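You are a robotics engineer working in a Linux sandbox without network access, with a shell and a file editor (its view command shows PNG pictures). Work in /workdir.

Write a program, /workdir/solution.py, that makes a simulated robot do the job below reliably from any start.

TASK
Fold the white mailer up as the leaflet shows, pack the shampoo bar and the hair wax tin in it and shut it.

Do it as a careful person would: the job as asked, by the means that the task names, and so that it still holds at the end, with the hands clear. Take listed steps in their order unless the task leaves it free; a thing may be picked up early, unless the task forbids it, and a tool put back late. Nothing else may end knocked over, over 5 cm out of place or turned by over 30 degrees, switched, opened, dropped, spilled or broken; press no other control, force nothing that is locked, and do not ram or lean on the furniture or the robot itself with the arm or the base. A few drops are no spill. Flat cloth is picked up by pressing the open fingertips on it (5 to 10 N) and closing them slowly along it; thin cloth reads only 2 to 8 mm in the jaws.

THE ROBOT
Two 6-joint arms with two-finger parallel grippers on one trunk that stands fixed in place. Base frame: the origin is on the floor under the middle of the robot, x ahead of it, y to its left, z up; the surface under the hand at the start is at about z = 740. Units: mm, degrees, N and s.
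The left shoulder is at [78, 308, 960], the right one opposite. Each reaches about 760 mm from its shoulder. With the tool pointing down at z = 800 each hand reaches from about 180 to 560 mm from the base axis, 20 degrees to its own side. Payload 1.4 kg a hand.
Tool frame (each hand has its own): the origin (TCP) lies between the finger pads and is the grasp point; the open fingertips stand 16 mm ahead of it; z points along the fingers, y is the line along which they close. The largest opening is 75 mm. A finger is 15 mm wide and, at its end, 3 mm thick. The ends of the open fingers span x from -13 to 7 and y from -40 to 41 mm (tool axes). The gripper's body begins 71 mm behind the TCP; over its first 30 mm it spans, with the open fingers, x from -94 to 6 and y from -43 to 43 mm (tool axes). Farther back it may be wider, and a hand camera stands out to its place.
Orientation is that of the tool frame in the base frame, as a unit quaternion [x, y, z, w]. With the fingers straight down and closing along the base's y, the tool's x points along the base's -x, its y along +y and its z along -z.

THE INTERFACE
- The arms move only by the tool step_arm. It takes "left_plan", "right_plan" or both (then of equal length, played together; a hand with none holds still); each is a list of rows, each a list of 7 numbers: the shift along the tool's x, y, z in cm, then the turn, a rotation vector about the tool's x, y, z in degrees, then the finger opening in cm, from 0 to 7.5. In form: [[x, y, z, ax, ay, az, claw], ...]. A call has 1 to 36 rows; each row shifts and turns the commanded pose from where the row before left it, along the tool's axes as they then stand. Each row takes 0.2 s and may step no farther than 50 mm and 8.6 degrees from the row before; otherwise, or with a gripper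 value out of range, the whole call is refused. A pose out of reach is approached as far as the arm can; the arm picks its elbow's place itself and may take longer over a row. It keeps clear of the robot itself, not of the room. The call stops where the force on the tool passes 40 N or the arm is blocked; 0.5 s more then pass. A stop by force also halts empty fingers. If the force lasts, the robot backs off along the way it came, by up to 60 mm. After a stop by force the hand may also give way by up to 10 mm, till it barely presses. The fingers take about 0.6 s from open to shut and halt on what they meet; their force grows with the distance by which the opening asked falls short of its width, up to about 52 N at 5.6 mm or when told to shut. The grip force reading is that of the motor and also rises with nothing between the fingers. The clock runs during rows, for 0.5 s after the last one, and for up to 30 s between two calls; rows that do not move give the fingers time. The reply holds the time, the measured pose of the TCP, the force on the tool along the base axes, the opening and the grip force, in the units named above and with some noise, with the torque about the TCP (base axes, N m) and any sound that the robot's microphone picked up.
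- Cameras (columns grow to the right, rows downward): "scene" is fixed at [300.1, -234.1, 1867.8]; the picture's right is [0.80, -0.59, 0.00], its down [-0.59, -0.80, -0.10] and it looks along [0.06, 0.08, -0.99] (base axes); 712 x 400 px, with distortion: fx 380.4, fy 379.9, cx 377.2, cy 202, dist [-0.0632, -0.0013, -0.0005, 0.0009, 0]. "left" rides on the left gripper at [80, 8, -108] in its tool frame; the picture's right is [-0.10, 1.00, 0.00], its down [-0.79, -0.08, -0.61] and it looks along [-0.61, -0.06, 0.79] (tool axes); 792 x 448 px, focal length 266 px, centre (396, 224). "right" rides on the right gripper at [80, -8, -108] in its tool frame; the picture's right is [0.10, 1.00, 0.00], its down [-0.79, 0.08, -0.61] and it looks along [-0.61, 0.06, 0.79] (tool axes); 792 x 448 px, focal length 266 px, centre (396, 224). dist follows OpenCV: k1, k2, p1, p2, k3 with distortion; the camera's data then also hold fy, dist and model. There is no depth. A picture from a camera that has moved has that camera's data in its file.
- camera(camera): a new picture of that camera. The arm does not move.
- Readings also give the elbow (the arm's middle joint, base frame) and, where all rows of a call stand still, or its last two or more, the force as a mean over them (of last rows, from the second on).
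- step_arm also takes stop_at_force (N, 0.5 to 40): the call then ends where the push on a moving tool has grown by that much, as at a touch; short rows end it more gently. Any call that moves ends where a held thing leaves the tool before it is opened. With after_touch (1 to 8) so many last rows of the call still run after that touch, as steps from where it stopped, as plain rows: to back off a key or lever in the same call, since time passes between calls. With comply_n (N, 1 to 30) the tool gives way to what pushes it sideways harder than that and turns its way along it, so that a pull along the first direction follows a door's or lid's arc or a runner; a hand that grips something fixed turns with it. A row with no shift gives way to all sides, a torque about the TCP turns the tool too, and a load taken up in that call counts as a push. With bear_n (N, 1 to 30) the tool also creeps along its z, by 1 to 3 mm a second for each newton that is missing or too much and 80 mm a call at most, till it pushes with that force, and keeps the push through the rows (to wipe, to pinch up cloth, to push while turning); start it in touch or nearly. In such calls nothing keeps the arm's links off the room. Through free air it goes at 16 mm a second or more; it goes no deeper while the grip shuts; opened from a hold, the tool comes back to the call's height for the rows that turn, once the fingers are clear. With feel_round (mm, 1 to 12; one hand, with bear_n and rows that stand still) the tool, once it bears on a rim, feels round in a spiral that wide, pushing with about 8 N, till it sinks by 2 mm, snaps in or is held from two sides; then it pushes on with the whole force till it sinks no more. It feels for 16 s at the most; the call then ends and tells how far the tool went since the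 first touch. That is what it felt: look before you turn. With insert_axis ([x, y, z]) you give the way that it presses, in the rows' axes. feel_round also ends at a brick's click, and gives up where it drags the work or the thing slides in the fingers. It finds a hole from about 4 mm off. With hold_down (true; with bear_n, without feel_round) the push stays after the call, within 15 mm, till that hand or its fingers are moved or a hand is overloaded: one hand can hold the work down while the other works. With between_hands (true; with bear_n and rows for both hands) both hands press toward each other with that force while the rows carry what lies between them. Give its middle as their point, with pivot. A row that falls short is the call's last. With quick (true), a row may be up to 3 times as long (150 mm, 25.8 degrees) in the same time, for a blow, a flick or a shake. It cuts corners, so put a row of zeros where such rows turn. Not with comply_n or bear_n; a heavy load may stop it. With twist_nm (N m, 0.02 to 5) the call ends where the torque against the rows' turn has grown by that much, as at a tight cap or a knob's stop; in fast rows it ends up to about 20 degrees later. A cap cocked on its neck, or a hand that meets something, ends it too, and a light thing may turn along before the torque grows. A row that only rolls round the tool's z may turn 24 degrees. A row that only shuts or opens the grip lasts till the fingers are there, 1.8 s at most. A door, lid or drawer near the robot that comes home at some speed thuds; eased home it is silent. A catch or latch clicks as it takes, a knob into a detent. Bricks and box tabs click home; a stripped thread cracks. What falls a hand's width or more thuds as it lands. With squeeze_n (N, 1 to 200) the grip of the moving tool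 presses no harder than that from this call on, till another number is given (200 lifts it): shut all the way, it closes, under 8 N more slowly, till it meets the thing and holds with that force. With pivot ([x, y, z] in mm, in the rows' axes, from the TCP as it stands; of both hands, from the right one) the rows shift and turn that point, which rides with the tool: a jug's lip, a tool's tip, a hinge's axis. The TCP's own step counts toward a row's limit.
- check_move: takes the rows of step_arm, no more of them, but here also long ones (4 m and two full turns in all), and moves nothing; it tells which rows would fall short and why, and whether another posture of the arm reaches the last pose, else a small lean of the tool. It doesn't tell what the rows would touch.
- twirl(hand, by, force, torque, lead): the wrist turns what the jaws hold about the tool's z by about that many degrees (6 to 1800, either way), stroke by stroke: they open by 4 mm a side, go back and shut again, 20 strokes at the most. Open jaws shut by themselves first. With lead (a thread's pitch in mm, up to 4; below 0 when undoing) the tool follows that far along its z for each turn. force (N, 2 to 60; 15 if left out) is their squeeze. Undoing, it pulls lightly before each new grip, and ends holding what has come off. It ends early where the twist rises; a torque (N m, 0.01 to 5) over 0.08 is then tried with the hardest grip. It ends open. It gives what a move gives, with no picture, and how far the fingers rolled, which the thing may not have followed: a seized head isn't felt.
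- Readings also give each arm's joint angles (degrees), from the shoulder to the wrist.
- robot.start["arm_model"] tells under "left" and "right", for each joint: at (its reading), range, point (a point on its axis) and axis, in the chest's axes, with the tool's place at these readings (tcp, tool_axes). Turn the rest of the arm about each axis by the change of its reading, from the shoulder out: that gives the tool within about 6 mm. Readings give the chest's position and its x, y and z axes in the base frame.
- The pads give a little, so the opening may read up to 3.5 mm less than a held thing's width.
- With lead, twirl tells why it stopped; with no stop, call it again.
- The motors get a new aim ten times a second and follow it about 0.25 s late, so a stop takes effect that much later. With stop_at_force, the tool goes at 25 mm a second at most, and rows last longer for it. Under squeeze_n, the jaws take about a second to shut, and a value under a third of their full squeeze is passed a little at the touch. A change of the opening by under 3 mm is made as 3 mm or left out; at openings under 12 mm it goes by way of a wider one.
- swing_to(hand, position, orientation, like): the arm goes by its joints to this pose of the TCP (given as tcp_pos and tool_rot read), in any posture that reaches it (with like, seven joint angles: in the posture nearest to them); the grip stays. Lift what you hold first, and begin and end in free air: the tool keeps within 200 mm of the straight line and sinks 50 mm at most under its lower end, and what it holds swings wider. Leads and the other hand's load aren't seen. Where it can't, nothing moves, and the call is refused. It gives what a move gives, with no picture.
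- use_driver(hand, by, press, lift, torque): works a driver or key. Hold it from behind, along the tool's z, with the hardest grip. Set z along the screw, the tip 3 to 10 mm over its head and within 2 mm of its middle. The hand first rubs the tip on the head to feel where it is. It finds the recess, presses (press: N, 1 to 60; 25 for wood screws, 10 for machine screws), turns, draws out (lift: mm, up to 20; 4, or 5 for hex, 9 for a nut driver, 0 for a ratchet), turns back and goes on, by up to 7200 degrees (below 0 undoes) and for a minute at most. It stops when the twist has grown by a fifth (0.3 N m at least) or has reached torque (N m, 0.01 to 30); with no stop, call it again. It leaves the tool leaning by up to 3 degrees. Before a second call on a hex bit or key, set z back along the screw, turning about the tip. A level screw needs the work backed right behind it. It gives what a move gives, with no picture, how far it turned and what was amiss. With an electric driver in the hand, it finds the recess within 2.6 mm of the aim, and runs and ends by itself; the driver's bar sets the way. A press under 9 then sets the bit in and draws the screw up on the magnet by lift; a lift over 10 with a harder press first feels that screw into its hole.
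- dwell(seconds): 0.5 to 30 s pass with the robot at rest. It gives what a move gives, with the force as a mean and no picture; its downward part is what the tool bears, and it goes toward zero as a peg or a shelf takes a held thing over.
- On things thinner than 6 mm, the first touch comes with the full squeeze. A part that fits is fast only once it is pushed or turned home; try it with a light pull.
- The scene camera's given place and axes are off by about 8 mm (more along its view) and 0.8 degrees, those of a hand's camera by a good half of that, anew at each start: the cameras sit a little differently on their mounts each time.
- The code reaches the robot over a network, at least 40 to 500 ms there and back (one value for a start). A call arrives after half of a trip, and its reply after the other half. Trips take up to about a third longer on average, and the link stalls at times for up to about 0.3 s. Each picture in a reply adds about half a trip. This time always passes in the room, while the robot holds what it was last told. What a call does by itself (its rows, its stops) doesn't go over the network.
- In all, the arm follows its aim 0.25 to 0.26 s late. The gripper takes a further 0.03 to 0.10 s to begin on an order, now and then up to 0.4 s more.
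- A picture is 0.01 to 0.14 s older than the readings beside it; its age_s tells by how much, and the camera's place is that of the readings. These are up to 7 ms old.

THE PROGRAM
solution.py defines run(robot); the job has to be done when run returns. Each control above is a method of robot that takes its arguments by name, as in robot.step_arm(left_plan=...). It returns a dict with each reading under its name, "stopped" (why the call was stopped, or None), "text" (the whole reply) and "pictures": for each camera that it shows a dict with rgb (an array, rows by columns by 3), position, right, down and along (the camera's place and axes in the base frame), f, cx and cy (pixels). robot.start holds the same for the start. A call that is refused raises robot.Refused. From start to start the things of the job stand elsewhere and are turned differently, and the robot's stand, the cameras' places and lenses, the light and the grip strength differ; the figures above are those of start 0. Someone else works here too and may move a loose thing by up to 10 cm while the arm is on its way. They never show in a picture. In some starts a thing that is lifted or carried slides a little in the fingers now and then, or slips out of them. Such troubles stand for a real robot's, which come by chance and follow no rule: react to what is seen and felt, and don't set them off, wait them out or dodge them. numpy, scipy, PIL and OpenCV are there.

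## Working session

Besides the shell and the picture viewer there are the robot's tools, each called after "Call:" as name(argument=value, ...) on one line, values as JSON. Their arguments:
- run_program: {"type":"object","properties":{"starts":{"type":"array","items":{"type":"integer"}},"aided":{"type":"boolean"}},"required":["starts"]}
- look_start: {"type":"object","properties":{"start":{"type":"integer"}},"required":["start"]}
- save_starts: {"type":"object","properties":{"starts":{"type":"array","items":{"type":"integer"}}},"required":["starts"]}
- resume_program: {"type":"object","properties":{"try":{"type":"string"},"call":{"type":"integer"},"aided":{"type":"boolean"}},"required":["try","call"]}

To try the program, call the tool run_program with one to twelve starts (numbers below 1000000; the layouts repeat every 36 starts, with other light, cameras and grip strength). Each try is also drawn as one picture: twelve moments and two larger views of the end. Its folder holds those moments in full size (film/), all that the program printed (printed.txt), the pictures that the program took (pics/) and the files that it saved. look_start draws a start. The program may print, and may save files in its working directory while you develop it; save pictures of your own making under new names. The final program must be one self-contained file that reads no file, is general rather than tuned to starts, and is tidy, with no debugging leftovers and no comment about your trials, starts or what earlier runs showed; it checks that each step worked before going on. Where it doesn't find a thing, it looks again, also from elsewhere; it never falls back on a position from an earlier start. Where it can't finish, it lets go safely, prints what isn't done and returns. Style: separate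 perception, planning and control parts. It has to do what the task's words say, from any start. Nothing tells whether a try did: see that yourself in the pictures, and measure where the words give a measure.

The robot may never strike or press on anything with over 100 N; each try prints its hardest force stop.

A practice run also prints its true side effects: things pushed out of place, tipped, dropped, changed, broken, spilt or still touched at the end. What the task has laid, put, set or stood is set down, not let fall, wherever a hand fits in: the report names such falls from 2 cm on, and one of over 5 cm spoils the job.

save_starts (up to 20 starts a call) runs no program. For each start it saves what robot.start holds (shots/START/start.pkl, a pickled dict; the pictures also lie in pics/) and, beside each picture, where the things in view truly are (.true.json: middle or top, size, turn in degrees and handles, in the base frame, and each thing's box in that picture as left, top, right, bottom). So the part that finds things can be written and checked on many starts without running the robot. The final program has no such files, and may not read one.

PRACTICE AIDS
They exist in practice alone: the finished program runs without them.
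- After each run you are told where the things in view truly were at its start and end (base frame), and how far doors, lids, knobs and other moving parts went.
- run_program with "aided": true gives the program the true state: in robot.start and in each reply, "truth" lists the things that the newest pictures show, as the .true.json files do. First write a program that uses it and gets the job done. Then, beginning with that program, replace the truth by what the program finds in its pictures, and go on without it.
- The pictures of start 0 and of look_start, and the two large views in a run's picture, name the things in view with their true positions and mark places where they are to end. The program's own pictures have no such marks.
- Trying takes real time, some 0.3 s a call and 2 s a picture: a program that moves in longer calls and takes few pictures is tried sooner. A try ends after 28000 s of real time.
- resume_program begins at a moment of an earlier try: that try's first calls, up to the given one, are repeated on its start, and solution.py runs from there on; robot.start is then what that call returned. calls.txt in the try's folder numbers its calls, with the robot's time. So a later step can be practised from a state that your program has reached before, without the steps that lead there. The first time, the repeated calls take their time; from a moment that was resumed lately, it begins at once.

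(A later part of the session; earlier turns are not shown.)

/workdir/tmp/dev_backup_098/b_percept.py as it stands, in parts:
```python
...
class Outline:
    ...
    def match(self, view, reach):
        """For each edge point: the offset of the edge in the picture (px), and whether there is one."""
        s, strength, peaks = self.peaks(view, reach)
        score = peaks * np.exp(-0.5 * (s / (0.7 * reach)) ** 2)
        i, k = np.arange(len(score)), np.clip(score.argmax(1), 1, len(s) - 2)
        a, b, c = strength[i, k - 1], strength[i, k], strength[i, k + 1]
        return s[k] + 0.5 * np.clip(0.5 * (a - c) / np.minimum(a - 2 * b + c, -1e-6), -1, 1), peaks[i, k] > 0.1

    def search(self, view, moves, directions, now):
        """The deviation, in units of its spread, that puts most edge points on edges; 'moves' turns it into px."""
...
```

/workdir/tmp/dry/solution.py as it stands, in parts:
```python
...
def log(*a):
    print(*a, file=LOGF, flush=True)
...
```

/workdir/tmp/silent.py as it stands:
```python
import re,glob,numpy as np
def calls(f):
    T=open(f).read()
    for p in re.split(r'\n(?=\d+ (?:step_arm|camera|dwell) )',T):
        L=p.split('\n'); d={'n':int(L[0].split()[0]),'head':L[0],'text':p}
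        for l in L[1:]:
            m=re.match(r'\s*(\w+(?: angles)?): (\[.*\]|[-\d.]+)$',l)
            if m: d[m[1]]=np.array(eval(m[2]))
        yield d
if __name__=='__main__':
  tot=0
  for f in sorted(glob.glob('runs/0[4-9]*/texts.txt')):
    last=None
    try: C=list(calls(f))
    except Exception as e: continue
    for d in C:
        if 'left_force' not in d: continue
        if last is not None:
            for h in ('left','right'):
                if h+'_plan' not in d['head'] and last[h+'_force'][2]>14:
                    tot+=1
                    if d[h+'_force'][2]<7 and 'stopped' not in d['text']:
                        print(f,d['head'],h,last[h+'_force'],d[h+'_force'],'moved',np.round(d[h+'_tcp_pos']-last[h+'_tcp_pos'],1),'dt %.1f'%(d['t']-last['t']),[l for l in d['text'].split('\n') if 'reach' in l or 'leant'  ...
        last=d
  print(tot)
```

```bash
cd /workdir && cat dev/c_plan.py; cat dev/y_dev.py
```

```text
# ---------------------------------------------------------------- planning
# Aims are made in the mailer's frame, with z counted from the table.

class Aim:
    """Where a hand is to be, how wide, and the load that it is to put on what it touches (N, N mm at the TCP)."""

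    def __init__(self, pose, opening, load=None):
        self.pose, self.opening = pose, opening
        self.load = np.zeros(6) if load is None else load

    def toward(self, other, u):
        return Aim(blend(self.pose, other.pose, u), self.opening + u * (other.opening - self.opening),
                   self.load + u * (other.load - self.load))

    def shifted(self, by):
        return Aim(hom(t=by) @ self.pose, self.opening, self.load)

    def backed(self, distance):
        """Drawn back along the fingers, without load."""
        return Aim(self.pose @ hom(t=[0, 0, -distance]), self.opening)

    def opened(self, opening):
        return Aim(self.pose, opening, self.load)

    def pushing(self, force, tip=TIP):
        return Aim(self.pose, self.opening, np.r_[force, np.cross(self.pose[:3, :3] @ tip, force)])

    def within(self, T):
        """This aim, given in the frame T, in the frame that T is given in."""
        return Aim(T @ self.pose, self.opening, (self.load.reshape(2, 3) @ T[:3, :3].T).ravel())


def tip_at(R, point, opening=0.0, tip=TIP):
    """The aim that puts a point of the hand, turned by R, at a place."""
    return Aim(hom(R, np.asarray(point, float) - R @ np.asarray(tip, float)), opening)


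def leaning(toward, degrees):
    """Direction of fingers that point down and lean with their tips toward a level direction."""
    a = np.radians(degrees)
    return unit([*toward[:2], 0]) * np.sin(a) - UP * np.cos(a)


def hand_axes(toward, degrees, camera):
    """Tool axes for fingers that lean with their tips toward a level direction, the camera on the given side."""
    return frame(leaning(toward, degrees), camera)


def from_side(out, lean, swing=0.0, roll=0.0):
    """Tool axes for a hand that leans out to a side with its camera below, then swung toward the lid and rolled."""
    return turn(UP, out[0] * swing) @ hand_axes(-out, lean, out) @ turn(UP, out[0] * roll)


def astride(out, lean):
    """Tool axes for fingers on both sides of a side wall, the hand leaning toward the robot and by so much outward."""
    return turn(Y, out[0] * lean) @ hand_axes(Y, 34, -Y)


def over_lid(near):
    """The way by which a hand comes over the raised lid from behind it, with its camera toward 'near'."""
    return [tip_at(hand_axes(-near, 40, near), 20 * near + [0, y, 238]) for y in (140, 70, 0)]


def finger_tip(R, opening, side):
    """The end of the finger that lies toward a side, in the tool frame."""
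    return TIP + [0, np.copysign(opening / 2, R[:, 1] @ side), 0]


def on_panel(name, point, angles):
    """Where a point of the flat blank (z from the card's middle) comes to lie, with z from the table."""
    return apply(panel_poses(angles)[name], point) + UP * CARD / 2


def panel_axes(name, angles):
    """The directions away from a panel's crease and out of its inner face."""
    R = panel_poses(angles)[name][:3, :3]
    return R @ [*PANELS[name][2], 0], R[:, 2]


class Stroke:
    """The way of a fingertip that pushes a panel round its crease from outside."""
    STANDOFF = 3.0

    def __init__(self, panel, radius, offset, axes, angles, yielding=lambda angle: {}):
        """The tip is 'radius' from the crease and 'offset' along it. For each angle 'axes' gives the tool's
        axes and 'yielding' the angles of other creases that give way."""
        self.panel, self.radius, self.axes, self.angles, self.yielding = panel, radius, axes, dict(angles), yielding
        _, point, out, _ = PANELS[panel]
        self.hinge = np.array([*point, 0.0]) + offset * np.abs([out[1], out[0], 0])
        self.point = self.hinge + radius * np.array([*out, 0]) - UP * self.STANDOFF

    def state(self, angle):
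        return {**self.angles, **self.yielding(angle), self.panel: angle}

    def aim(self, angle, moment=0.0):
        state = self.state(angle)
        aim = tip_at(self.axes(angle), on_panel(self.panel, self.point, state))
        return aim.pushing(panel_axes(self.panel, state)[1] * moment / self.radius)

    def aims(self, first, last, first_moment=0.0, last_moment=0.0):
        n = int(abs(last - first) / 8) + 2
        return [self.aim(*v) for v in np.linspace([first, first_moment], [last, last_moment], n)[1:]]

    def angle_at(self, tip, near):
        """The panel's angle, somewhere near the given one, when the fingertip is at this place."""
        out, normal = panel_axes(self.panel, self.state(near))
        arm = tip - on_panel(self.panel, self.hinge, self.state(near))
        return near + np.degrees(np.arctan2(arm @ normal, arm @ out) + self.STANDOFF / self.radius)


def wall_shapes(side):
    """How a side wall that is not locked comes to lie when let go: from flat to rolled in."""
    return [dict(zip(side_wall(side), angles)) for angles in [(2, 3, 3), (38, 5, 5), (48, 30, 30), (52, 53, 62), (90, 80, 100)]]


def fork(out, angles, lid, lean, radius, moment=200, opening=50):
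    """Open fingers that come from one side: the rear tip pushes on the lid, so far from its hinge, while the
    front one bears on the tuck."""
    R = turn(X, lean) @ hand_axes(-out, 52, out)
    state = {**angles, 'back': 91, 'lid': lid}
    along, normal = panel_axes('lid', state)
    hinge = on_panel('lid', -28 * out + 112.5 * Y - CARD / 2 * UP, state)
    tip = finger_tip(R, opening, Y) + 3 * X
    aim = tip_at(R, hinge + radius * along, opening, tip)
    front = apply(aim.pose, tip * [1, -1, 1]) - hinge
    if opening < 70 and lid < 66:
        wedged = np.degrees(np.arctan2(front @ normal - CARD / 2, front @ along - 99.5)) - 2
        state['tuck'] = max(wedged, angles['tuck'])
    push = panel_axes('tuck', state)[1] * min(3 * (state['tuck'] - angles['tuck']), 130) / 38
    return aim.pushing(push + normal * (moment - np.cross(front, push)[0]) / radius)


OPEN_LIDS = [{'lid': lid, 'tuck': tuck} for lid in (0, 20, 38, 55, 70) for tuck in (12, 35, 57)]


def outward(chain, point):
    """The level direction and the distance from an arm's base to a point."""
    way = np.array([*(np.asarray(point)[:2] - chain.points[0, :2]), 0])
    return unit(way), np.linalg.norm(way)


def from_above(chain, point, opening=0.0, lean=0.0, tilt=0.0, spin=0.0):
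    """An easy aim for a point of the base frame: the farther and higher, the more the fingers lean outward."""
    out, far = outward(chain, point)
    R = hand_axes(out, np.clip((far - 400) / 5 + (point[2] - TABLE) / 10 + lean, -12, 38), -out)
    return tip_at(turn(out, tilt) @ R @ turn(UP, spin), point, opening)


def overlook(chain, hand, target, short, height, lean=0.0, tilt=0.0, spin=0.0):
    """An aim from which a hand's camera sees a place on the table."""
    out, far = outward(chain, target)
    point = chain.points[0] * [1, 1, 0] + out * np.clip(far - short, 290, 490) + (TABLE + height) * UP
    return from_above(chain, point, 75, lean, SIDE[hand] * tilt, SIDE[hand] * spin)


def room_for(chain, hand, poses):
    """For poses that follow one another: the degrees left to a joint's end, or 0 where it can't be."""
    out = outward(chain, poses[0][:3, 3])[0]
    q = np.radians([0, 30, 90, 60, 90, 0])
    q[0] = np.arctan2(out[1], out[0]) * np.sign(chain.axes[0, 2])
    q[5] = np.clip(-logr(chain.forward(q)[:3, :3].T @ poses[0][:3, :3])[2], *chain.limits[5])
    body, rooms = np.vstack(hand_hulls(hand, 0)[-3:]), []
    for pose in poses:
        q, short = chain.solve(pose, q)
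        x, _, z = apply(pose, body).T
        rooms.append(0 if short > 1 or ((x < 195) & (z < 960)).any() else chain.margin(q))
    return np.array(rooms)


BLANK_MIDDLE = np.array([0.0, 50.0, 0.0])
PRESS_POINTS = np.array([(s * x, y, CARD) for s in (1, -1) for x, y in
                         [(180, 0), (115, 0), (100, 82), (100, -80), (40, -82), (95, 165), (35, 238), (35, 160)]])


def blank_between(now, goal, u):
    """The mailer's frame part way to a goal, turning about the middle of the blank."""
    return blend(now @ hom(t=BLANK_MIDDLE), goal @ hom(t=BLANK_MIDDLE), u) @ hom(t=-BLANK_MIDDLE)


def plan_drag(chains, now, goal, near_edge):
    """The frames through which two fingertips can slide the flat blank toward a goal, and each hand's track."""
    frames = [blank_between(now, goal, u) for u in np.linspace(0, 1, 11)]
    tracks = np.stack([apply(T, PRESS_POINTS) for T in frames], 1)
    rooms, arms = {}, {}
    for hand, chain in chains.items():
        rooms[hand] = np.array([room_for(chain, hand, [from_above(chain, p).pose for p in track]) for track in tracks])
        rooms[hand] *= tracks[..., 0] > near_edge + 25
        out = np.array([[outward(chain, p)[0] for p in track] for track in tracks])
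        arms[hand] = tracks[:, :, None] + out[:, :, None] * np.array([-200, -150, -100, -50, 0, 45, 90])[:, None]
    options = []
    for i, j in np.ndindex(len(tracks), len(tracks)):
        gap = np.linalg.norm(arms['left'][i][:, :, None] - arms['right'][j][:, None], axis=-1).min((1, 2))
        span = np.linalg.norm(PRESS_POINTS[i] - PRESS_POINTS[j])
        room = np.minimum(rooms['left'][i], rooms['right'][j])
        n = np.cumprod((room > 9) & (gap > 130) & (tracks[i, :, 1] - tracks[j, :, 1] > 90) & (span > 180)).sum()
        options.append((n + min(room[:n].min(), 25) / 100 + min(span, 320) / 1000 if n else 0, n, i, j))
    _, n, i, j = max(options)
    if n < 2:
        raise Trouble('the blank is out of reach')
    return frames[:n], {'left': tracks[i, :n], 'right': tracks[j, :n]}


def grip_at(place, heading, lean, tilt=0.0, ground=TABLE):
    """The grip across a thing that lies on the table, with the fingers leaning toward a heading (degrees)."""
    along = turn(UP, heading)[:, 0]
    return tip_at(turn(along, tilt) @ hand_axes(along, lean, -along), [*place[:2], ground + 5], 75)


def aside(hand, lean, tilt):
    """The grip at a spot out of the way, where a thing can be set down with this lean of the fingers."""
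    return grip_at((min(480, 460 + 4 * lean), SIDE[hand] * 460), 0, lean, tilt)


def plan_grip(chain, hand, thing, place, leans):
    """The heading, lean and tilt that leave the arm most room at a thing, or None."""
    options = []
    for heading in place[2] + np.array(thing.headings):
        if abs(wrap(heading)) > 135:
            continue
        for lean in leans:
            for tilt in (0, 8, -8):
                grip = grip_at(place, heading, lean, tilt)
                room = room_for(chain, hand, [grip.backed(55).pose, grip.pose, grip.shifted(25 * UP).pose]).min()
                if room > 6:
                    options.append((min(room, 25) - abs(tilt) - abs(lean - 20) / 10 - abs(wrap(heading)) / 90, heading, lean, tilt))
                    break
    return max(options)[1:] if options else None


def plan_tow(chain, hand, thing, place):
    """The aim that puts the shut fingers on top of a thing, and the way that they are to tow it."""
    way = 70 * unit([420 - place[0], SIDE[hand] * 420 - place[1], 0])
    top = np.array([*place[:2], TABLE + thing.height]) + 10 * unit(way)
    stances = [(0, 0, 0), (0, 25, 0), (0, 42, 0), (30 * SIDE[hand], 42, 0), (90, 0, 30), (-90, 0, -30)]
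    touches = [tip_at(grip_at(top, *stance).pose[:3, :3], top) for stance in stances]
    rooms = [room_for(chain, hand, [t.shifted(by).pose for by in (70 * UP, 0 * UP, way, way + 70 * UP)]).min() for t in touches]
    if max(rooms) < 4:
        raise Trouble(f'the {thing.name} is out of reach')
    return touches[np.argmax(rooms)], way

# ================================================================ DEV HARNESS
import pickle, os, time, glob, json, sys, traceback
LOGF = open('log.txt', 'w') if '/runs/' in os.getcwd() else None
def log(*a):
    print(*a, file=LOGF, flush=True)
np.set_printoptions(suppress=True, precision=1, linewidth=200)
class Spy:
    def __init__(s, robot, n=0):
        s._r = robot; s.n = n; s.start = robot.start; s.Refused = robot.Refused; s.truth = robot.start.get('truth', []); s.t = 0; s.last = robot.start
        s.txt = open('texts.txt', 'w'); s.told = {}; s.known = {}
    def __getattr__(s, name):
        f = getattr(s._r, name)
        def g(**kw):
            r = f(**kw); s.n += 1
            print(s.n, name, {k: (len(v) if k.endswith('plan') else v) for k, v in kw.items()}, '\n', r['text'], file=s.txt, flush=True)
            if r.get('truth'): s.truth = r['truth']
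            if 't' in r: s.t = r['t']; s.last = r
            s.reply = r
            for l in r['text'].split('\n'):
                if 'heard' in l: log('   **', s.n, l)
            return r
        return g
SHORT = {'front wall':'front','back wall':'back','lid':'lid','tuck flap':'tuck'}
for w, c in (('right','R'),('left','L')):
    SHORT.update({w+' outer wall':'outer'+c, w+' wall top':'top'+c, w+' inner wall':'inner'+c, w+' back ear':'backear'+c, w+' front ear':'frontear'+c, w+' lid wing':'wing'+c})
def truth_of(spy):
    ang = {}; box = None
    for t in spy.truth:
        n = t['name'].replace('white mailer', '').strip()
        if n == '': box = (*t['centre'], t['yaw'], t['tilt'])
        elif n in SHORT: ang[SHORT[n]] = t['now']
    return box, ang
def items_of(spy):
    return {t['name'].split()[-1]: (*t['centre'], t['yaw'], t['tilt']) for t in spy.truth if t['name'] in ('shampoo bar', 'hair wax tin')}
def nm(n): return n.replace('frontear', 'fe').replace('backear', 'be')
def ints(v): return '[' + ' '.join('%.0f' % a for a in v) + ']'
def changes(spy):
    """truth that has changed since it was last told"""
    box, ang = truth_of(spy); out = []
    for k, v in [('box', box), *items_of(spy).items()]:
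        if v and (k not in spy.told or np.abs(np.subtract(v, spy.told[k])).max() >= 2):
            spy.told[k] = v; out.append(k + ints(v))
    for k, v in ang.items():
        if abs(v - spy.told.get(k, 0)) >= 2.5:
            spy.told[k] = v; out.append('%s=%.0f' % (nm(k), v))
    return ' '.join(out)
def errors(rig):
    box, ang = truth_of(rig.robot); B = rig.belief; b = B.x[B.BOX]; A = B.angles()
    s = 'B[%.0f %.0f %.0f]' % (*b[:2], wrap(np.degrees(b[5])))
    if box: s += ' err[%.1f %.1f %.1f]' % (b[0] - box[0], b[1] - box[1], wrap(np.degrees(b[5]) - box[3]))
    return s + ' ' + ' '.join('%s=%.0f/%.0f' % (nm(k), A[k], ang[k]) for k in ang if abs(A[k] - ang[k]) > 3.5)
def caller(skip=('move', 'place', 'play', 'travel', 'logged_play', 'logged_glance', 'logged_sight', 'park', 'carry', 'approach')):
    f = sys._getframe(1); names = []
    while f and len(names) < 1:
        if f.f_code.co_name not in skip: names.append('%s:%d' % (f.f_code.co_name, f.f_lineno))
        f = f.f_back
    return names[0]
def Mf(rig): return rig.belief.frame()
from scipy.spatial import ConvexHull, cKDTree
def hull_points(H, step=2.5):
    c = ConvexHull(H); P = []
    for t in H[c.simplices]:
        n = int(max(np.linalg.norm(t - np.roll(t, 1, 0), axis=1)) / step) + 1
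        i, j = np.mgrid[:n + 1, :n + 1]; k = i + j <= n
        P.append(t[0] + np.outer(i[k] / n, t[1] - t[0]) + np.outer(j[k] / n, t[2] - t[0]))
    P = np.vstack(P); return P[np.unique(np.round(P / (step * 0.7)), axis=0, return_index=True)[1]], c.equations
_HC = {}
def hand_model(h, w):
    k = (h, round(w))
    if k not in _HC:
        parts = [hull_points(H) for H in hand_hulls(h, w)]
        P = np.vstack([p for p, _ in parts]); _HC[k] = (P, np.concatenate([[i] * len(p) for i, (p, _) in enumerate(parts)]), cKDTree(P), [e for _, e in parts])
    return _HC[k]
PARTS = ['f%d' % i for i in range(5)] * 2 + ['body', 'wrist', 'stalk', 'cam']
def hand_dist(h, T, w, X):
    P, part, tree, EQ = hand_model(h, w)
    Y = apply(inv(T), X); d, j = tree.query(Y)
    near = np.nonzero(d < 25)[0]
    if len(near):
        ins = np.min([(Y[near] @ E[:, :3].T + E[:, 3]).max(1) for E in EQ], 0)
        d[near] = np.where(ins < 0, ins, d[near])
    i = d.argmin()
    return d[i], PARTS[part[j[i]]], i
def hands_gap(TL, wl, TR, wr):
    P, part = hand_model('right', wr)[:2]
    d, a, i = hand_dist('left', TL, wl, apply(TR, P[::5]))
    return '%.0f %s-%s' % (d, a, PARTS[part[::5][i]])
_G = {n: (lambda g: g[inside(PANELS[n][3], g)])(np.mgrid[-214:215:2.5, -113:267:2.5].reshape(2, -1).T) for n in NAMES}
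_G = {n: np.vstack([np.c_[g, np.zeros(len(g))], EDGE_AT[EDGE_PANEL == i]]) for i, (n, g) in enumerate(_G.items())}
def box_gaps(h, T, w, angles, limit=12):
    """T in the mailer frame with z=0 on the table"""
    out = []; PP = panel_poses(angles)
    for n in NAMES:
        d, a, i = hand_dist(h, T, w, apply(PP[n], _G[n]) + [0, 0, 1.5])
        if d - 1.5 < limit: out.append('%s:%s %.0f' % (n, a, d - 1.5))
    P, part = hand_model(h, w)[:2]; z = apply(T, P)[:, 2]; k = part >= 10
    if z[k].min() < 25: out.append('table:%s %.0f' % (PARTS[part[k][z[k].argmin()]], z[k].min()))
    return ' | '.join(out)
```

```bash
cd /workdir && grep -n -B6 -A3 "take_front" runs/099_start203/log.txt | cut -c1-220 | head -60; cat > tmp/tf.py <<'E'
import re,glob,numpy as np
rows=[]
for f in sorted(glob.glob('runs/0[7-9]*/log.txt')):
    L=open(f).read().split('\n')
    i=0
    while i<len(L):
        if 'take_front' in L[i] and not L[i].startswith('  G'):
            j=i;blk=[]
            while j<len(L) and ('take_front' in L[j] or L[j].startswith('   **')):
                blk.append(L[j]);j+=1
            mv=[l for l in blk if re.match(r'\d+ t',l)]
            if len(mv)>=4:
                d=[np.array(re.search(r' d\[(.*?)\]',l)[1].split(),float) for l in mv[-3:]]
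                w=float(re.search(r' w(-?\d+)',mv[-1])[1])
                g=[l for l in blk if l.startswith('  G')]
                fe=re.search(r'front=(\d+)/(\d+)',g[-1]) if g else None
                rows.append((f,*d,w,fe and fe.groups()))
            i=j
        i+=1
print(len(rows))
for k,name in ((1,'place'),(2,'squeeze'),(3,'press')):
    A=np.array([r[k] for r in rows]); print(name,'min',A.min(0),'p2',np.percentile(A,2,0),'med',np.median(A,0),'p98',np.percentile(A,98,0),'max',A.max(0),'norm max',np.sort(np.linalg.norm(A,axis=1))[-6:].round(1))
print(sorted(r[4] for r in rows)[::8])
print([(r[0][5:-8],r[5]) for r in rows if r[5]])
E
python3 tmp/tf.py
```

```text
194-216 t334 face_front:1792 l[-53 4 40] d[1 -0 0] F[4 -4 -2] w3 | box[408 6 743 -89 1] front=80
195-217 t335 release:1419 l[-21 -56 40] d[0 2 0] F[0 0 -2] w30 | box[409 6 741 -90 0]
196-218 t337 release:1420 l[-48 -63 104] d[-1 1 0] F[0 -2 -3] w30 | 
197-219 t340 face_front:1796 l[-340 -83 179] d[1 2 -1] F[1 -3 -1] w75 | 
198-  G 220-222 face_front:1797 slr 0.95/501 0.3s B[416 -1 -90] err[7.3 -7.0 0.1]  | 
199-==== 222 t340 fold the left wall
200:223 t344 take_front:1807 r[63 -67 66] d[0 -1 -0] F[-0 1 2] w30 | 
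201:  G 224-224 take_front:1807 r 0.77/136 0.1s B[414 -1 -90] err[5.4 -6.8 -0.5]  | 
202:225 t346 take_front:1807 r[63 -64 67] d[0 1 -0] F[-1 2 -0] w30 | 
203:226 t347 take_front:1808 r[44 -57 33] d[-0 1 0] F[2 -2 1] w30 | 
204:227 t348 take_front:1809 r[43 -56 33] d[-1 2 1] F[3 -5 2] w2 | front=78
205:228 t352 take_front:1810 r[45 -52 32] d[1 -0 -1] F[2 -3 21] w3 | box[407 8 742 -89 0] front=89
206-  G 229-230 fold_side:1950 ls 0.94/503 0.2s B[414 0 -90] err[7.4 -7.7 -0.9]  | 
207-231 t356 fold_ear:1821 l[-127 73 14] d[-1 1 2] F[-1 -2 1] w0 | 
208-  G 232-232 fold_ear:1821 l 0.77/151 0.1s B[415 0 -90] err[7.9 -7.7 -0.9]  | 
265
place min [-30.  -2.  -2.] p2 [-1. -1. -1.] med [0. 0. 0.] p98 [1. 2. 1.] max [ 2. 37. 72.] norm max [ 2.2  2.4  2.4  2.4  4.6 86.3]
squeeze min [-30.  -3.  -2.] p2 [-2. -1. -2.] med [0. 1. 0.] p98 [2. 3. 1.] max [ 3. 37. 71.] norm max [ 3.7  3.7  3.7  4.1  4.2 85.5]
press min [ -6. -10.  -8.] p2 [-5. -8. -7.] med [ 2. -3. -5.] p98 [ 6.  1. -1.] max [6. 2. 1.] norm max [10.8 10.9 11.5 11.6 12.  13.2]
[0.0, 2.0, 2.0, 2.0, 2.0, 2.0, 2.0, 2.0, 2.0, 2.0, 2.0, 2.0, 2.0, 2.0, 3.0, 3.0, 3.0, 3.0, 3.0, 3.0, 3.0, 3.0, 3.0, 3.0, 3.0, 3.0, 3.0, 3.0, 3.0, 3.0, 3.0, 3.0, 3.0, 3.0]
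[('093_start194', ('90', '80'))]
```

```bash
cd /workdir && cat > tmp/tf2.py <<'E'
import re,glob,numpy as np,sys
sys.path.insert(0,'tmp')
from silent import calls
W={}
for f in sorted(glob.glob('runs/0[7-9]*/log.txt')):
    L=open(f).read().split('\n')
    try: C={d['n']:d for d in calls(f.replace('log.txt','texts.txt'))}
    except Exception as e: continue
    for l in L:
        m=re.match(r'(\d+) t\d+ (\w+):(\d+) ([lr])\[',l)
        if not m: continue
        n=int(m[1]); d=C.get(n)
        if d is None: continue
        h={'l':'left','r':'right'}[m[4]]
        if h+'_gripper_width' not in d: continue
        if "squeeze_n" in d['head'] and m[2] in ('take_front','face_front','crease','raise_front') and d[h+'_gripper_width']<25:
            W.setdefault(m[2],[]).append((float(d[h+'_gripper_width']),float(d[h+'_grasp_force']),f[5:-8],n))
        if m[2] in ('get_under','hold') and d[h+'_gripper_width']<6:
            W.setdefault('empty',[]).append((float(d[h+'_gripper_width']),float(d[h+'_grasp_force']),f[5:-8],n))
for k,v in W.items():
    v.sort(); w=np.array([a[0] for a in v])
    print(k,len(v),np.percentile(w,[0,1,5,50,95,99,100]).round(2)); print('   ',v[:5],v[-3:])
E
python3 tmp/tf2.py; grep -n "take_front" runs/093_start194/log.txt | cut -c1-200 | head -40
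```

```text
empty 1572 [0.  0.  0.  0.  0.3 1.  5.4]
    [(0.0, 0.0, '075_start0', 83), (0.0, 0.0, '075_start0', 168), (0.0, 0.0, '075_start1', 108), (0.0, 0.0, '075_start1', 123), (0.0, 0.0, '075_start1', 153)] [(4.8, 0.0, '075_start15', 144), (4.8, 0.0, '081_start31', 122), (5.4, 0.0, '085_start122', 108)]
raise_front 196 [ 0.    0.    0.    0.    8.85 10.23 11.8 ]
    [(0.0, 3.3, '086_start143', 175), (0.0, 3.4, '086_start143', 142), (0.0, 3.7, '086_start143', 144), (0.0, 7.6, '085_start115', 152), (0.0, 7.7, '085_start115', 179)] [(10.2, 0.0, '081_start3', 154), (10.7, 0.1, '077_start0', 121), (11.8, 0.1, '086_start141', 143)]
face_front 62 [0.   0.   2.4  2.6  3.   5.69 9.9 ]
    [(0.0, 15.9, '075_start15', 221), (0.0, 29.6, '075_start13', 259), (2.4, 37.8, '077_start13', 164), (2.4, 46.3, '089_start154', 212), (2.4, 47.6, '088_start147', 195)] [(3.0, 24.3, '099_start203', 215), (3.0, 46.8, '086_start140', 172), (9.9, 0.2, '093_start195', 221)]
take_front 265 [0.   2.16 2.2  2.4  2.7  2.8  2.9 ]
    [(0.0, 40.9, '075_start18', 315), (2.1, 53.2, '088_start145', 324), (2.1, 53.4, '088_start145', 396), (2.2, 29.4, '085_start130', 362), (2.2, 33.3, '089_start154', 506)] [(2.8, 28.0, '089_start158', 204), (2.8, 59.7, '088_start150', 200), (2.9, 27.5, '093_start194', 382)]
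crease 147 [1.9  2.   2.03 2.2  2.47 2.6  2.6 ]
    [(1.9, 58.5, '088_start146', 524), (2.0, 47.8, '086_start142', 443), (2.0, 51.5, '086_start143', 456), (2.0, 53.2, '085_start127', 408), (2.0, 53.5, '089_start157', 459)] [(2.6, 23.7, '085_start131', 436), (2.6, 29.0, '086_start122', 406), (2.6, 29.2, '089_start157', 424)]
195:221 t396 take_front:1811 r[64 -64 67] d[1 3 0] F[0 -0 1] w30 | 
196:  G 222-222 take_front:1811 r 0.65/142 0.1s B[412 4 -90] err[-9.5 2.4 -1.1]  | 
197:223 t398 take_front:1811 r[63 -66 68] d[-0 1 1] F[-1 2 -1] w30 | 
198:224 t399 take_front:1812 r[45 -59 31] d[1 -1 -1] F[2 -1 1] w30 | 
199:225 t401 take_front:1813 r[43 -58 32] d[-1 1 -0] F[1 0 0] w2 | back=80
200:226 t405 take_front:1814 r[45 -56 29] d[1 -4 -4] F[-1 -0 19] w2 | box[419 5 742 -89 0] front=89
283:325 t622 take_front:1811 r[62 -51 66] d[-0 1 -2] F[1 1 2] w30 | 
284:  G 326-326 take_front:1811 r 0.87/52 0.1s B[406 3 -89] err[-6.5 0.5 -0.3] front=90/80 innerL=59/71 | 
285:327 t624 take_front:1811 r[63 -51 68] d[1 1 -0] F[-0 3 0] w30 | 
286:328 t625 take_front:1812 r[45 -50 33] d[1 2 0] F[-1 -1 1] w30 | 
287:329 t627 take_front:1813 r[43 -51 32] d[-1 1 -1] F[1 0 -0] w2 | front=90 outerR=0
288:330 t630 take_front:1814 r[46 -58 27] d[2 -7 -6] F[-1 3 20] w2 | 
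329:377 t749 take_front:1811 r[61 -63 69] d[-2 -1 2] F[0 0 1] w30 | 
330:  G 378-378 take_front:1811 r 0.67/108 0.1s B[399 5 -87] err[-6.7 0.4 -0.9] feL=120/90 innerL=61/72 | 
331:379 t750 take_front:1811 r[62 -62 68] d[-0 0 0] F[-1 1 -0] w30 | 
332:380 t752 take_front:1812 r[44 -56 30] d[0 0 -3] F[3 -1 1] w30 | 
333:381 t753 take_front:1812 r[43 -57 32] d[-1 0 -0] F[-1 1 -1] w30 | 
334:382 t755 take_front:1813 r[43 -56 34] d[-1 1 1] F[-1 -1 -0] w3 | 
335:383 t760 take_front:1814 r[45 -56 30] d[1 -4 -3] F[-0 -1 20] w3 | box[405 7 742 -86 0] front=89
```

```bash
cd /workdir && for a in "075_start15 221" "075_start13 259" "075_start18 315" "093_start195 221"; do set -- $a; echo == $a; grep -n -B5 -A6 "^$2 t" runs/$1/log.txt | cut -c1-200; done; python3 - <<'E'
import re,glob,numpy as np,sys
sys.path.insert(0,'tmp')
from silent import calls
v=[]
for f in sorted(glob.glob('runs/0[7-9]*/texts.txt')):
    try: C=list(calls(f))
    except Exception: continue
    for d in C:
        if "'squeeze_n': 15" in d['head']:
            h='left' if 'left_plan' in d['head'] else 'right'
            v.append((float(d[h+'_gripper_width']),f[5:-10],d['n']))
v.sort(); print(len(v),v[:8],v[-8:])
E
```

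```text
== 075_start15 221
187-==== 216 t352 turn the mailer
188-217 t358 face_front:1649 r[31 -58 84] d[-1 1 0] F[0 -1 2] w31 | 
189-  G 218-218 face_front:1649 r 0.98/96 0.1s B[359 -17 178] err[-11.7 -2.7 -0.6] front=85/44 feL=-4/0 | 
190-219 t360 face_front:1649 r[32 -58 82] d[0 1 -1] F[2 2 -0] w31 | 
191-220 t361 face_front:1650 r[20 -56 39] d[0 -1 -1] F[1 0 0] w31 | 
192:221 t363 face_front:1651 r[21 -56 38] d[1 -0 -2] F[3 2 1] w0 | 
193-222 t368 face_front:1654 r[17 5 40] d[-0 1 1] F[3 2 1] w0 | box[383 -42 742 -156 0] back=71
194-223 t370 release:1321 r[22 -57 39] d[2 -1 -1] F[-1 2 -0] w30 | 
195-224 t372 release:1322 r[36 -61 107] d[1 1 -0] F[4 -5 -1] w30 | 
196-225 t375 face_front:1658 r[339 -65 179] d[-0 2 -1] F[-0 -1 -1] w75 | box[381 -46 741 -154 0]
197-  G 226-228 face_front:1659 slr FAILED 11.0s B[398 -0 -90] err[16.7 45.5 63.9] back=83/72 feL=-4/0 front=64/44 | 
198-#### TROUBLE 228 Trouble('the mailer does not look as it should')
== 075_start13 259
222-==== 254 t514 turn the mailer
223-255 t521 face_front:1649 r[39 -37 79] d[-0 1 -1] F[4 3 1] w30 | 
224-  G 256-256 face_front:1649 r 0.81/75 0.1s B[423 -35 179] err[-3.0 -3.8 -0.7] front=100/61 feR=-4/0 feL=-5/0 | 
225-257 t524 face_front:1649 r[39 -38 79] d[-0 -0 -1] F[1 -0 -0] w30 | 
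226-258 t525 face_front:1650 r[20 -45 41] d[-0 0 1] F[2 3 1] w30 | 
227:259 t527 face_front:1651 r[20 -46 39] d[-0 -1 -0] F[-2 -0 -0] w0 | 
228-260 t533 face_front:1654 r[54 -15 40] d[0 -1 1] F[-2 -2 -1] w0 | box[443 -59 741 -156 0] back=73
229-261 t535 release:1321 r[19 -45 39] d[-1 1 -0] F[-0 -2 0] w30 | box[441 -57 742 -155 0] front=56
230-262 t537 release:1322 r[46 -37 102] d[0 -0 -1] F[-1 1 -1] w30 | box[439 -63 741 -152 0]
231-263 t540 face_front:1658 r[341 -82 181] d[0 1 1] F[1 4 0] w75 | 
232-  G 264-266 face_front:1659 slr 0.71/613 10.7s B[436 -67 -152] err[-3.2 -2.9 -0.4] lid=2/6 | 
233-267 t559 face_front:1649 r[39 -98 64] d[-0 0 -2] F[-0 -1 1] w30 | 
== 075_start18 315
272-310 t514 take_front:1669 r[39 -20 135] d[-23 32 66] F[1 -0 0] w30 | 
273-311 t515 take_front:1670 r[14 -14 106] d[-30 38 73] F[2 -2 1] w30 | 
274-312 t516 take_front:1670 r[14 -15 105] d[-30 37 72] F[1 -1 0] w30 | 
275-313 t517 take_front:1670 r[14 -15 105] d[-30 37 72] F[1 -1 0] w30 | 
276-314 t518 take_front:1670 r[14 -15 105] d[-30 37 72] F[1 -1 1] w30 | 
277:315 t520 take_front:1671 r[14 -15 104] d[-30 37 71] F[-0 1 0] w0 | 
278-316 t524 take_front:1672 r[50 -51 33] d[6 0 0] F[1 0 1] w0 | box[444 27 742 -93 0]
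279-  G 317-318 fold_side:1781 ls 0.86/227 0.2s B[446 30 -93] err[2.5 2.7 0.2]  | 
280-319 t528 line_up_ears:1710 l[-72 9 11] d[-0 -3 -2] F[-1 -3 1] w51 | 
281-320 t529 line_up_ears:1710 l[-71 13 14] d[1 1 1] F[-2 -1 -0] w51 | box[446 27 741 -95 0]
282-321 t533 line_up_ears:1711 l[-79 9 13] d[1 -3 0] F[1 1 0] w9 | box[446 24 742 -94 0]
283-322 t535 release:1321 l[-79 10 13] d[1 -2 0] F[-0 -1 -1] w30 | 
== 093_start195 221
198-==== 216 t413 turn the mailer
199-217 t420 face_front:1791 r[38 -63 82] d[1 -0 1] F[-1 0 1] w30 | 
200-  G 218-218 face_front:1791 r 0.95/114 0.1s B[381 -26 -178] err[-11.5 -3.2 -0.4] feL=-5/-1 | 
201-219 t422 face_front:1791 r[38 -64 80] d[1 -1 -1] F[5 8 1] w30 | 
202-220 t424 face_front:1792 r[20 -57 40] d[-0 0 0] F[1 0 0] w30 | 
203:221 t425 face_front:1793 r[21 -57 37] d[1 -1 -3] F[3 5 1] w10 | 
204-222 t431 face_front:1796 r[23 -7 40] d[-1 -0 0] F[-1 -2 -1] w3 | box[427 7 743 -89 2] front=80 back=81
205-223 t433 release:1422 r[20 -57 40] d[-1 1 0] F[-1 1 0] w30 | box[427 7 741 -89 0]
206-224 t435 release:1423 r[44 -67 104] d[0 -2 -1] F[0 -1 -1] w30 | 
207-225 t438 face_front:1800 r[342 -86 180] d[1 -0 0] F[-1 -3 -1] w75 | 
208-  G 226-228 face_front:1801 slr 0.89/483 0.3s B[417 4 -90] err[-10.4 -2.8 -0.6]  | 
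209-==== 228 t438 fold the left wall
62 [(2.2, '088_start146', 152), (2.3, '081_start25', 140), (2.3, '086_start115', 150), (2.5, '081_start20', 137), (2.5, '089_start151', 146), (2.5, '089_start153', 167), (2.5, '093_start194', 165), (2.6, '077_start15', 140)] [(9.0, '086_start136', 141), (9.0, '089_start161', 143), (9.2, '085_start132', 127), (9.2, '089_start152', 143), (9.4, '085_start119', 129), (10.2, '081_start3', 154), (10.7, '077_start0', 121), (11.8, '086_start141', 143)]
```

```bash
cd /workdir && cat tmp/ed.py tmp/ld.py mk.sh final.sh; cat tmp/re203.py; grep -n "class Reading" -A14 dev/a_geom.py; grep -n "def side_wall" -A4 dev/a_geom.py; grep -n "^FOLDS\|^NAMES" dev/a_geom.py; python3 - <<'E'
import re,glob,numpy as np
out={}
for f in sorted(glob.glob('runs/08[5-9]*/log.txt')):
    B=None;goal=None
    for l in open(f):
        m=re.search(r' B\[(-?\d+) (-?\d+) (-?\d+)\]',l)
        if m: B=np.array(m.groups(),float)
        if l.startswith('===='):
            w=l.split(None,3)[3].strip()
            if w=='fold the left wall': goal=B
            if goal is not None: out.setdefault(w,[]).append([B[0]-goal[0],B[1],B[2]+90])
for k,v in out.items():
    v=np.array(v); print(k,len(v),v.min(0),v.max(0))
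E
```

```text
def sub(f,a,b):
    f='/workdir/dev/'+f
    s=open(f).read(); assert s.count(a)==1,(f,a,s.count(a)); open(f,'w').write(s.replace(a,b))
def between(f,a,b,new):
    """replaces from the start of a up to (not including) b"""
    f='/workdir/dev/'+f
    s=open(f).read(); assert s.count(a)==1,(f,a,s.count(a)); i=s.index(a); j=s.index(b,i+1) if b else len(s); open(f,'w').write(s[:i]+new+s[j:])
import sys,pickle,glob; sys.path.insert(0,'/workdir/tmp/dry')
from solution import *
def rundir(run):
    return glob.glob('/workdir/runs/%s*'%run)[0]
def mkview(d):
    v=View.__new__(View); v.__dict__.update(d); v.rgb=v.rgb.astype('float32')+0.5
    red, green, blue = np.log(v.rgb + 4).transpose(2, 0, 1)
    v.shade, v.cool, v.green = (green + blue) / 2, blue - red, green - (red + blue) / 2
    return v
def load(run,n):
    d,B,t,*it=pickle.load(open(rundir(run)+'/v_%03d.pkl'%n,'rb'))
    v=mkview(d); v.balance(d.get('tint') or v.wood_tint()); v.items=it[0] if it else {}; return v,B,t
def after(run,n):
    fs=sorted(glob.glob(rundir(run)+'/g_*.pkl'),key=lambda f:int(f.split('_')[-1][:-4]))
    return next(pickle.load(open(f,'rb')) for f in fs if int(f.split('_')[-1][:-4])>=n)
def views(run):
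    return sorted(int(f.split('_')[-1][:-4]) for f in glob.glob(rundir(run)+'/v_*.pkl'))
#!/bin/sh
cd /workdir; cat dev/head.py dev/a_geom.py dev/b_percept.py dev/b_survey.py dev/c_plan.py dev/d_control.py dev/e_job.py dev/dbg.py dev/y_dev.py dev/z_dev.py "$@" dev/tail.py > solution.py; python3 -m py_compile solution.py
#!/bin/sh
cd /workdir; cat dev/a_geom.py dev/b_percept.py dev/b_survey.py dev/c_plan.py dev/d_control.py dev/e_job.py > solution.py; python3 -m py_compile solution.py; wc -l solution.py
exec(open('/workdir/tmp/ld.py').read())
import json,copy
from PIL import Image
ref={c:load('099_start203',n)[0] for c,n in (('scene',220),('left',221),('right',222))}
_,B,_=load('099_start203',220)
def pic(n):
    f=glob.glob('/workdir/runs/098_start203/pics/%03d_*.png'%n)[0]; d=json.load(open(f[:-4]+'.json')); d['rgb']=np.array(Image.open(f).convert('RGB')); return f.split('_')[-1][:-4],d
def reading(n,q0=None):
    h,d=pic(n); r=copy.copy(ref[h].readings[h]); r.pose=hom(frame(d['along'],d['right']),d['position'])@inv(camera_mount(h))
    r.q,_=B.chains[h].solve(r.pose,r.q if q0 is None else q0,100); return r
def view(n,R):
    h,d=pic(n); v=View(h,d,R); t=pickle.load(open(rundir('099_start203')+'/v_%03d.pkl'%{'scene':220,'left':221,'right':222}[h],'rb'))[0]['tint']; v.balance(t); return v
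def tell(tag,fit,B): print(tag,'%.2f/%d'%(fit.found.mean(),len(fit.found)),B.x[B.BOX][:2],np.degrees(B.x[B.BOX][5]),{k:round(a) for k,a in B.angles().items() if k in('front','back','lid','frontearR','frontearL','backearL')},'front %.2f/%d'%(fit.of('front').found.mean(),len(fit.of('front').found)))
R={'left':reading(246),'right':reading(247)}
B.loosen(8,3,3).expect(6,front=80)
tell('parked',B.see([view(n,R) for n in (245,246,247)],3),B)
v224,B224,t=load('099_start203',224)
R2={'left':R['left'],'right':reading(249,v224.readings['right'].q)}; R2['right'].opening=30
v=view(249,R2); ims=[draw(B,v)]
B.wander('right'); B.loosen(1.5,.75,1); tell('approach',B.see([v]),B); ims.append(draw(B,v,pts=True))
ims.append(draw(B224,v224)); B2=after('099_start203',224)[0]; ims.append(draw(B2,v224,pts=True)); print(t, B224.angles()['front'],B2.angles()['front'])
print('tip 098',apply(inv(B.frame())@B.tool('right',R2['right'].pose,R2['right'].q),TIP))
tile(ims)
266:class Reading:
267-    """What a reply tells about one arm."""
268-
269-    def __init__(self, reply, hand):
270-        self.pose = hom(Rotation.from_quat(reply[hand + '_tool_rot']).as_matrix(), reply[hand + '_tcp_pos'])
271-        self.q = np.radians(reply[hand + '_joint angles'])[Chain.MOVING]
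272-        self.opening = float(reply[hand + '_gripper_width'])
273-        self.force = np.array(reply[hand + '_force'], float)
274-
176:def side_wall(side):
177-    """The panels that make up the left or the right wall."""
178-    return [name + side[0].upper() for name in ('outer', 'top', 'inner', 'backear', 'frontear')]
179-
180-
161:NAMES = list(PANELS)
162:FOLDS = NAMES[1:]
fold the left wall 37 [ 0. -5. -1.] [0. 6. 0.]
fold the right wall 37 [ -8. -10.  -3.] [-1.  0.  1.]
pack the thing on the left 36 [-25.  -9.  -4.] [-3. 71.  1.]
pack the thing on the right 36 [-24. -10.  -4.] [-2. 71.  1.]
fold the tuck and the right wing 36 [-24. -12.  -5.] [-1. 70.  1.]
fold the left wing 34 [-24. -11.  -5.] [ 0. 71.  2.]
shut the lid 34 [-22. -13.  -6.] [ 1. 71.  2.]
lean the lid back 20 [ -7. -10.  -1.] [-1. -0.  1.]
```

```bash
cd /workdir && for f in runs/0[89]*/log.txt; do if grep -qE "box\[[0-9]+ -?([4-9][0-9]|1[0-9][0-9]) 74[0-9] -(8|9)[0-9] " $f && grep -q "==== .* pack the thing" $f; then awk '/==== .* fold the left wall/{p=1} p' $f | grep -E "box\[[0-9]+ -?([4-9][0-9]|1[0-9][0-9]) 74" | head -1 | sed "s|^|$f |" | cut -c1-220; fi; done
```

```text
runs/088_start141/log.txt 555 t1014 let_go:1400 r[111 -35 107] d[1 -8 -10] F[-2 2 -0] w0 | box[374 40 742 -91 0] bar[368 14 753 179 0] tin[371 79 752 67 0] tuck=68 wingR=89
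runs/088_start146/log.txt 387 t775 withdraw:1350 l[-45 -51 30] d[-0 3 3] F[0 -1 2] w4 | box[409 66 741 -91 0] innerR=1 topR=1 outerR=46
```

```bash
cd /workdir && sed -n 1,30p dev/a_geom.py; ls runs/098_start203/pics | grep png | tail -32 | tr '\n' ' '; cat tmp/mkdry.sh 2>/dev/null; ls tmp/dry; cat dev/head.py dev/tail.py dev/dbg.py
```

```text
"""Folds a roll-end mailer from its flat blank, packs two things in it and shuts it, with two arms."""
import contextlib
import copy
import re
from collections import deque
from functools import partial

import cv2
import numpy as np
from scipy.spatial.transform import Rotation

HANDS = ('left', 'right')
CAMERAS = ('scene', *HANDS)
OTHER = {'left': 'right', 'right': 'left'}
SIDE = {'left': 1, 'right': -1}
X, Y, UP = np.eye(3)
TIP = np.array([3.0, 0.0, 16.0])


class Trouble(Exception):
    """Something did not go as planned."""


# ---------------------------------------------------------------- geometry

def unit(v):
    v = np.asarray(v, float)
    return v / np.linalg.norm(v)


206_right.png 207_scene.png 209_left.png 210_scene.png 213_right.png 226_right.png 227_scene.png 232_scene.png 233_left.png 234_right.png 236_left.png 245_scene.png 246_left.png 247_right.png 249_right.png 258_left.png 259_scene.png 261_left.png 270_left.png 271_scene.png 287_scene.png 288_left.png 289_right.png 299_scene.png 300_left.png 301_right.png 311_scene.png 312_left.png 313_right.png 323_scene.png 324_left.png 325_right.png solution.py
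__name__ = 'prog'
import sys as _s, types as _t
_m = _t.ModuleType('prog'); _m.__dict__.update(globals()); _s.modules['prog'] = _m
def draw(B,view,s=1,hands=True,pts=False,flip=True):
    img=cv2.resize(np.clip(view.rgb[:,:,::-1],0,255).astype('uint8'),None,fx=s,fy=s,interpolation=cv2.INTER_CUBIC)
    Tc=B.camera(view)
    def line(a,b,col):
        if a[2]>20 and b[2]>20:
            u=np.clip((view.pixels(np.array([a,b]))+0.5)*s-0.5,-9000,9000)
            cv2.line(img,tuple((u[0]*16).astype(int).tolist()),tuple((u[1]*16).astype(int).tolist()),col,1,cv2.LINE_AA,4)
    if pts:
        e=Outline(view,Tc,B.box(),B.angles(),B.robot_depth(view,Tc))
        if len(e.uv):
          off,fd=e.match(view,3)
          for u,f,o,g in zip(e.uv,e.core,off,fd):
            cv2.circle(img,tuple((((u+0.5)*s-0.5)*16).astype(int).tolist()),20,((0,200,0) if f else (255,120,0)) if g and abs(o)<1.5 else (0,0,255),-1,cv2.LINE_AA,4)
    else:
      PP=panel_poses(B.angles())
      for n in NAMES:
        T=inv(Tc)@B.box()@PP[n]; P=np.array([[x,y,0] for x,y in PANELS[n][3]],float)
        P[:,2]=1.5*np.sign(inv(T)[2,3]); Y=apply(T,P)
        for a,b in zip(Y,np.roll(Y,-1,0)): line(a,b,(0,0,255))
    if hands:
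      for h,r in view.readings.items():
        T=inv(Tc)@B.tool(h,r.pose,r.q)
        for H in hand_hulls(h,r.opening)[:None if h!=view.name else 11]:
            Y=apply(T,H)
            if (Y[:,2]>15).all():
                hull=cv2.convexHull((((view.pixels(Y)+0.5)*s-0.5)*16).astype(np.int32)); cv2.polylines(img,[hull],True,(0,255,255),1,cv2.LINE_AA,4)
    return img[::-1,::-1].copy() if flip and view.name!='scene' else img
def tile(ims,f='tmp/a.png',cols=2,w=1584):
    ims=[cv2.resize(i,(ims[0].shape[1],ims[0].shape[0])) for i in ims]
    while len(ims)%cols: ims.append(np.zeros_like(ims[0]))
    im=np.vstack([np.hstack(ims[i:i+cols]) for i in range(0,len(ims),cols)])
    s=min(1,w/im.shape[1]); cv2.imwrite(f,cv2.resize(im,None,fx=s,fy=s,interpolation=cv2.INTER_AREA))
```

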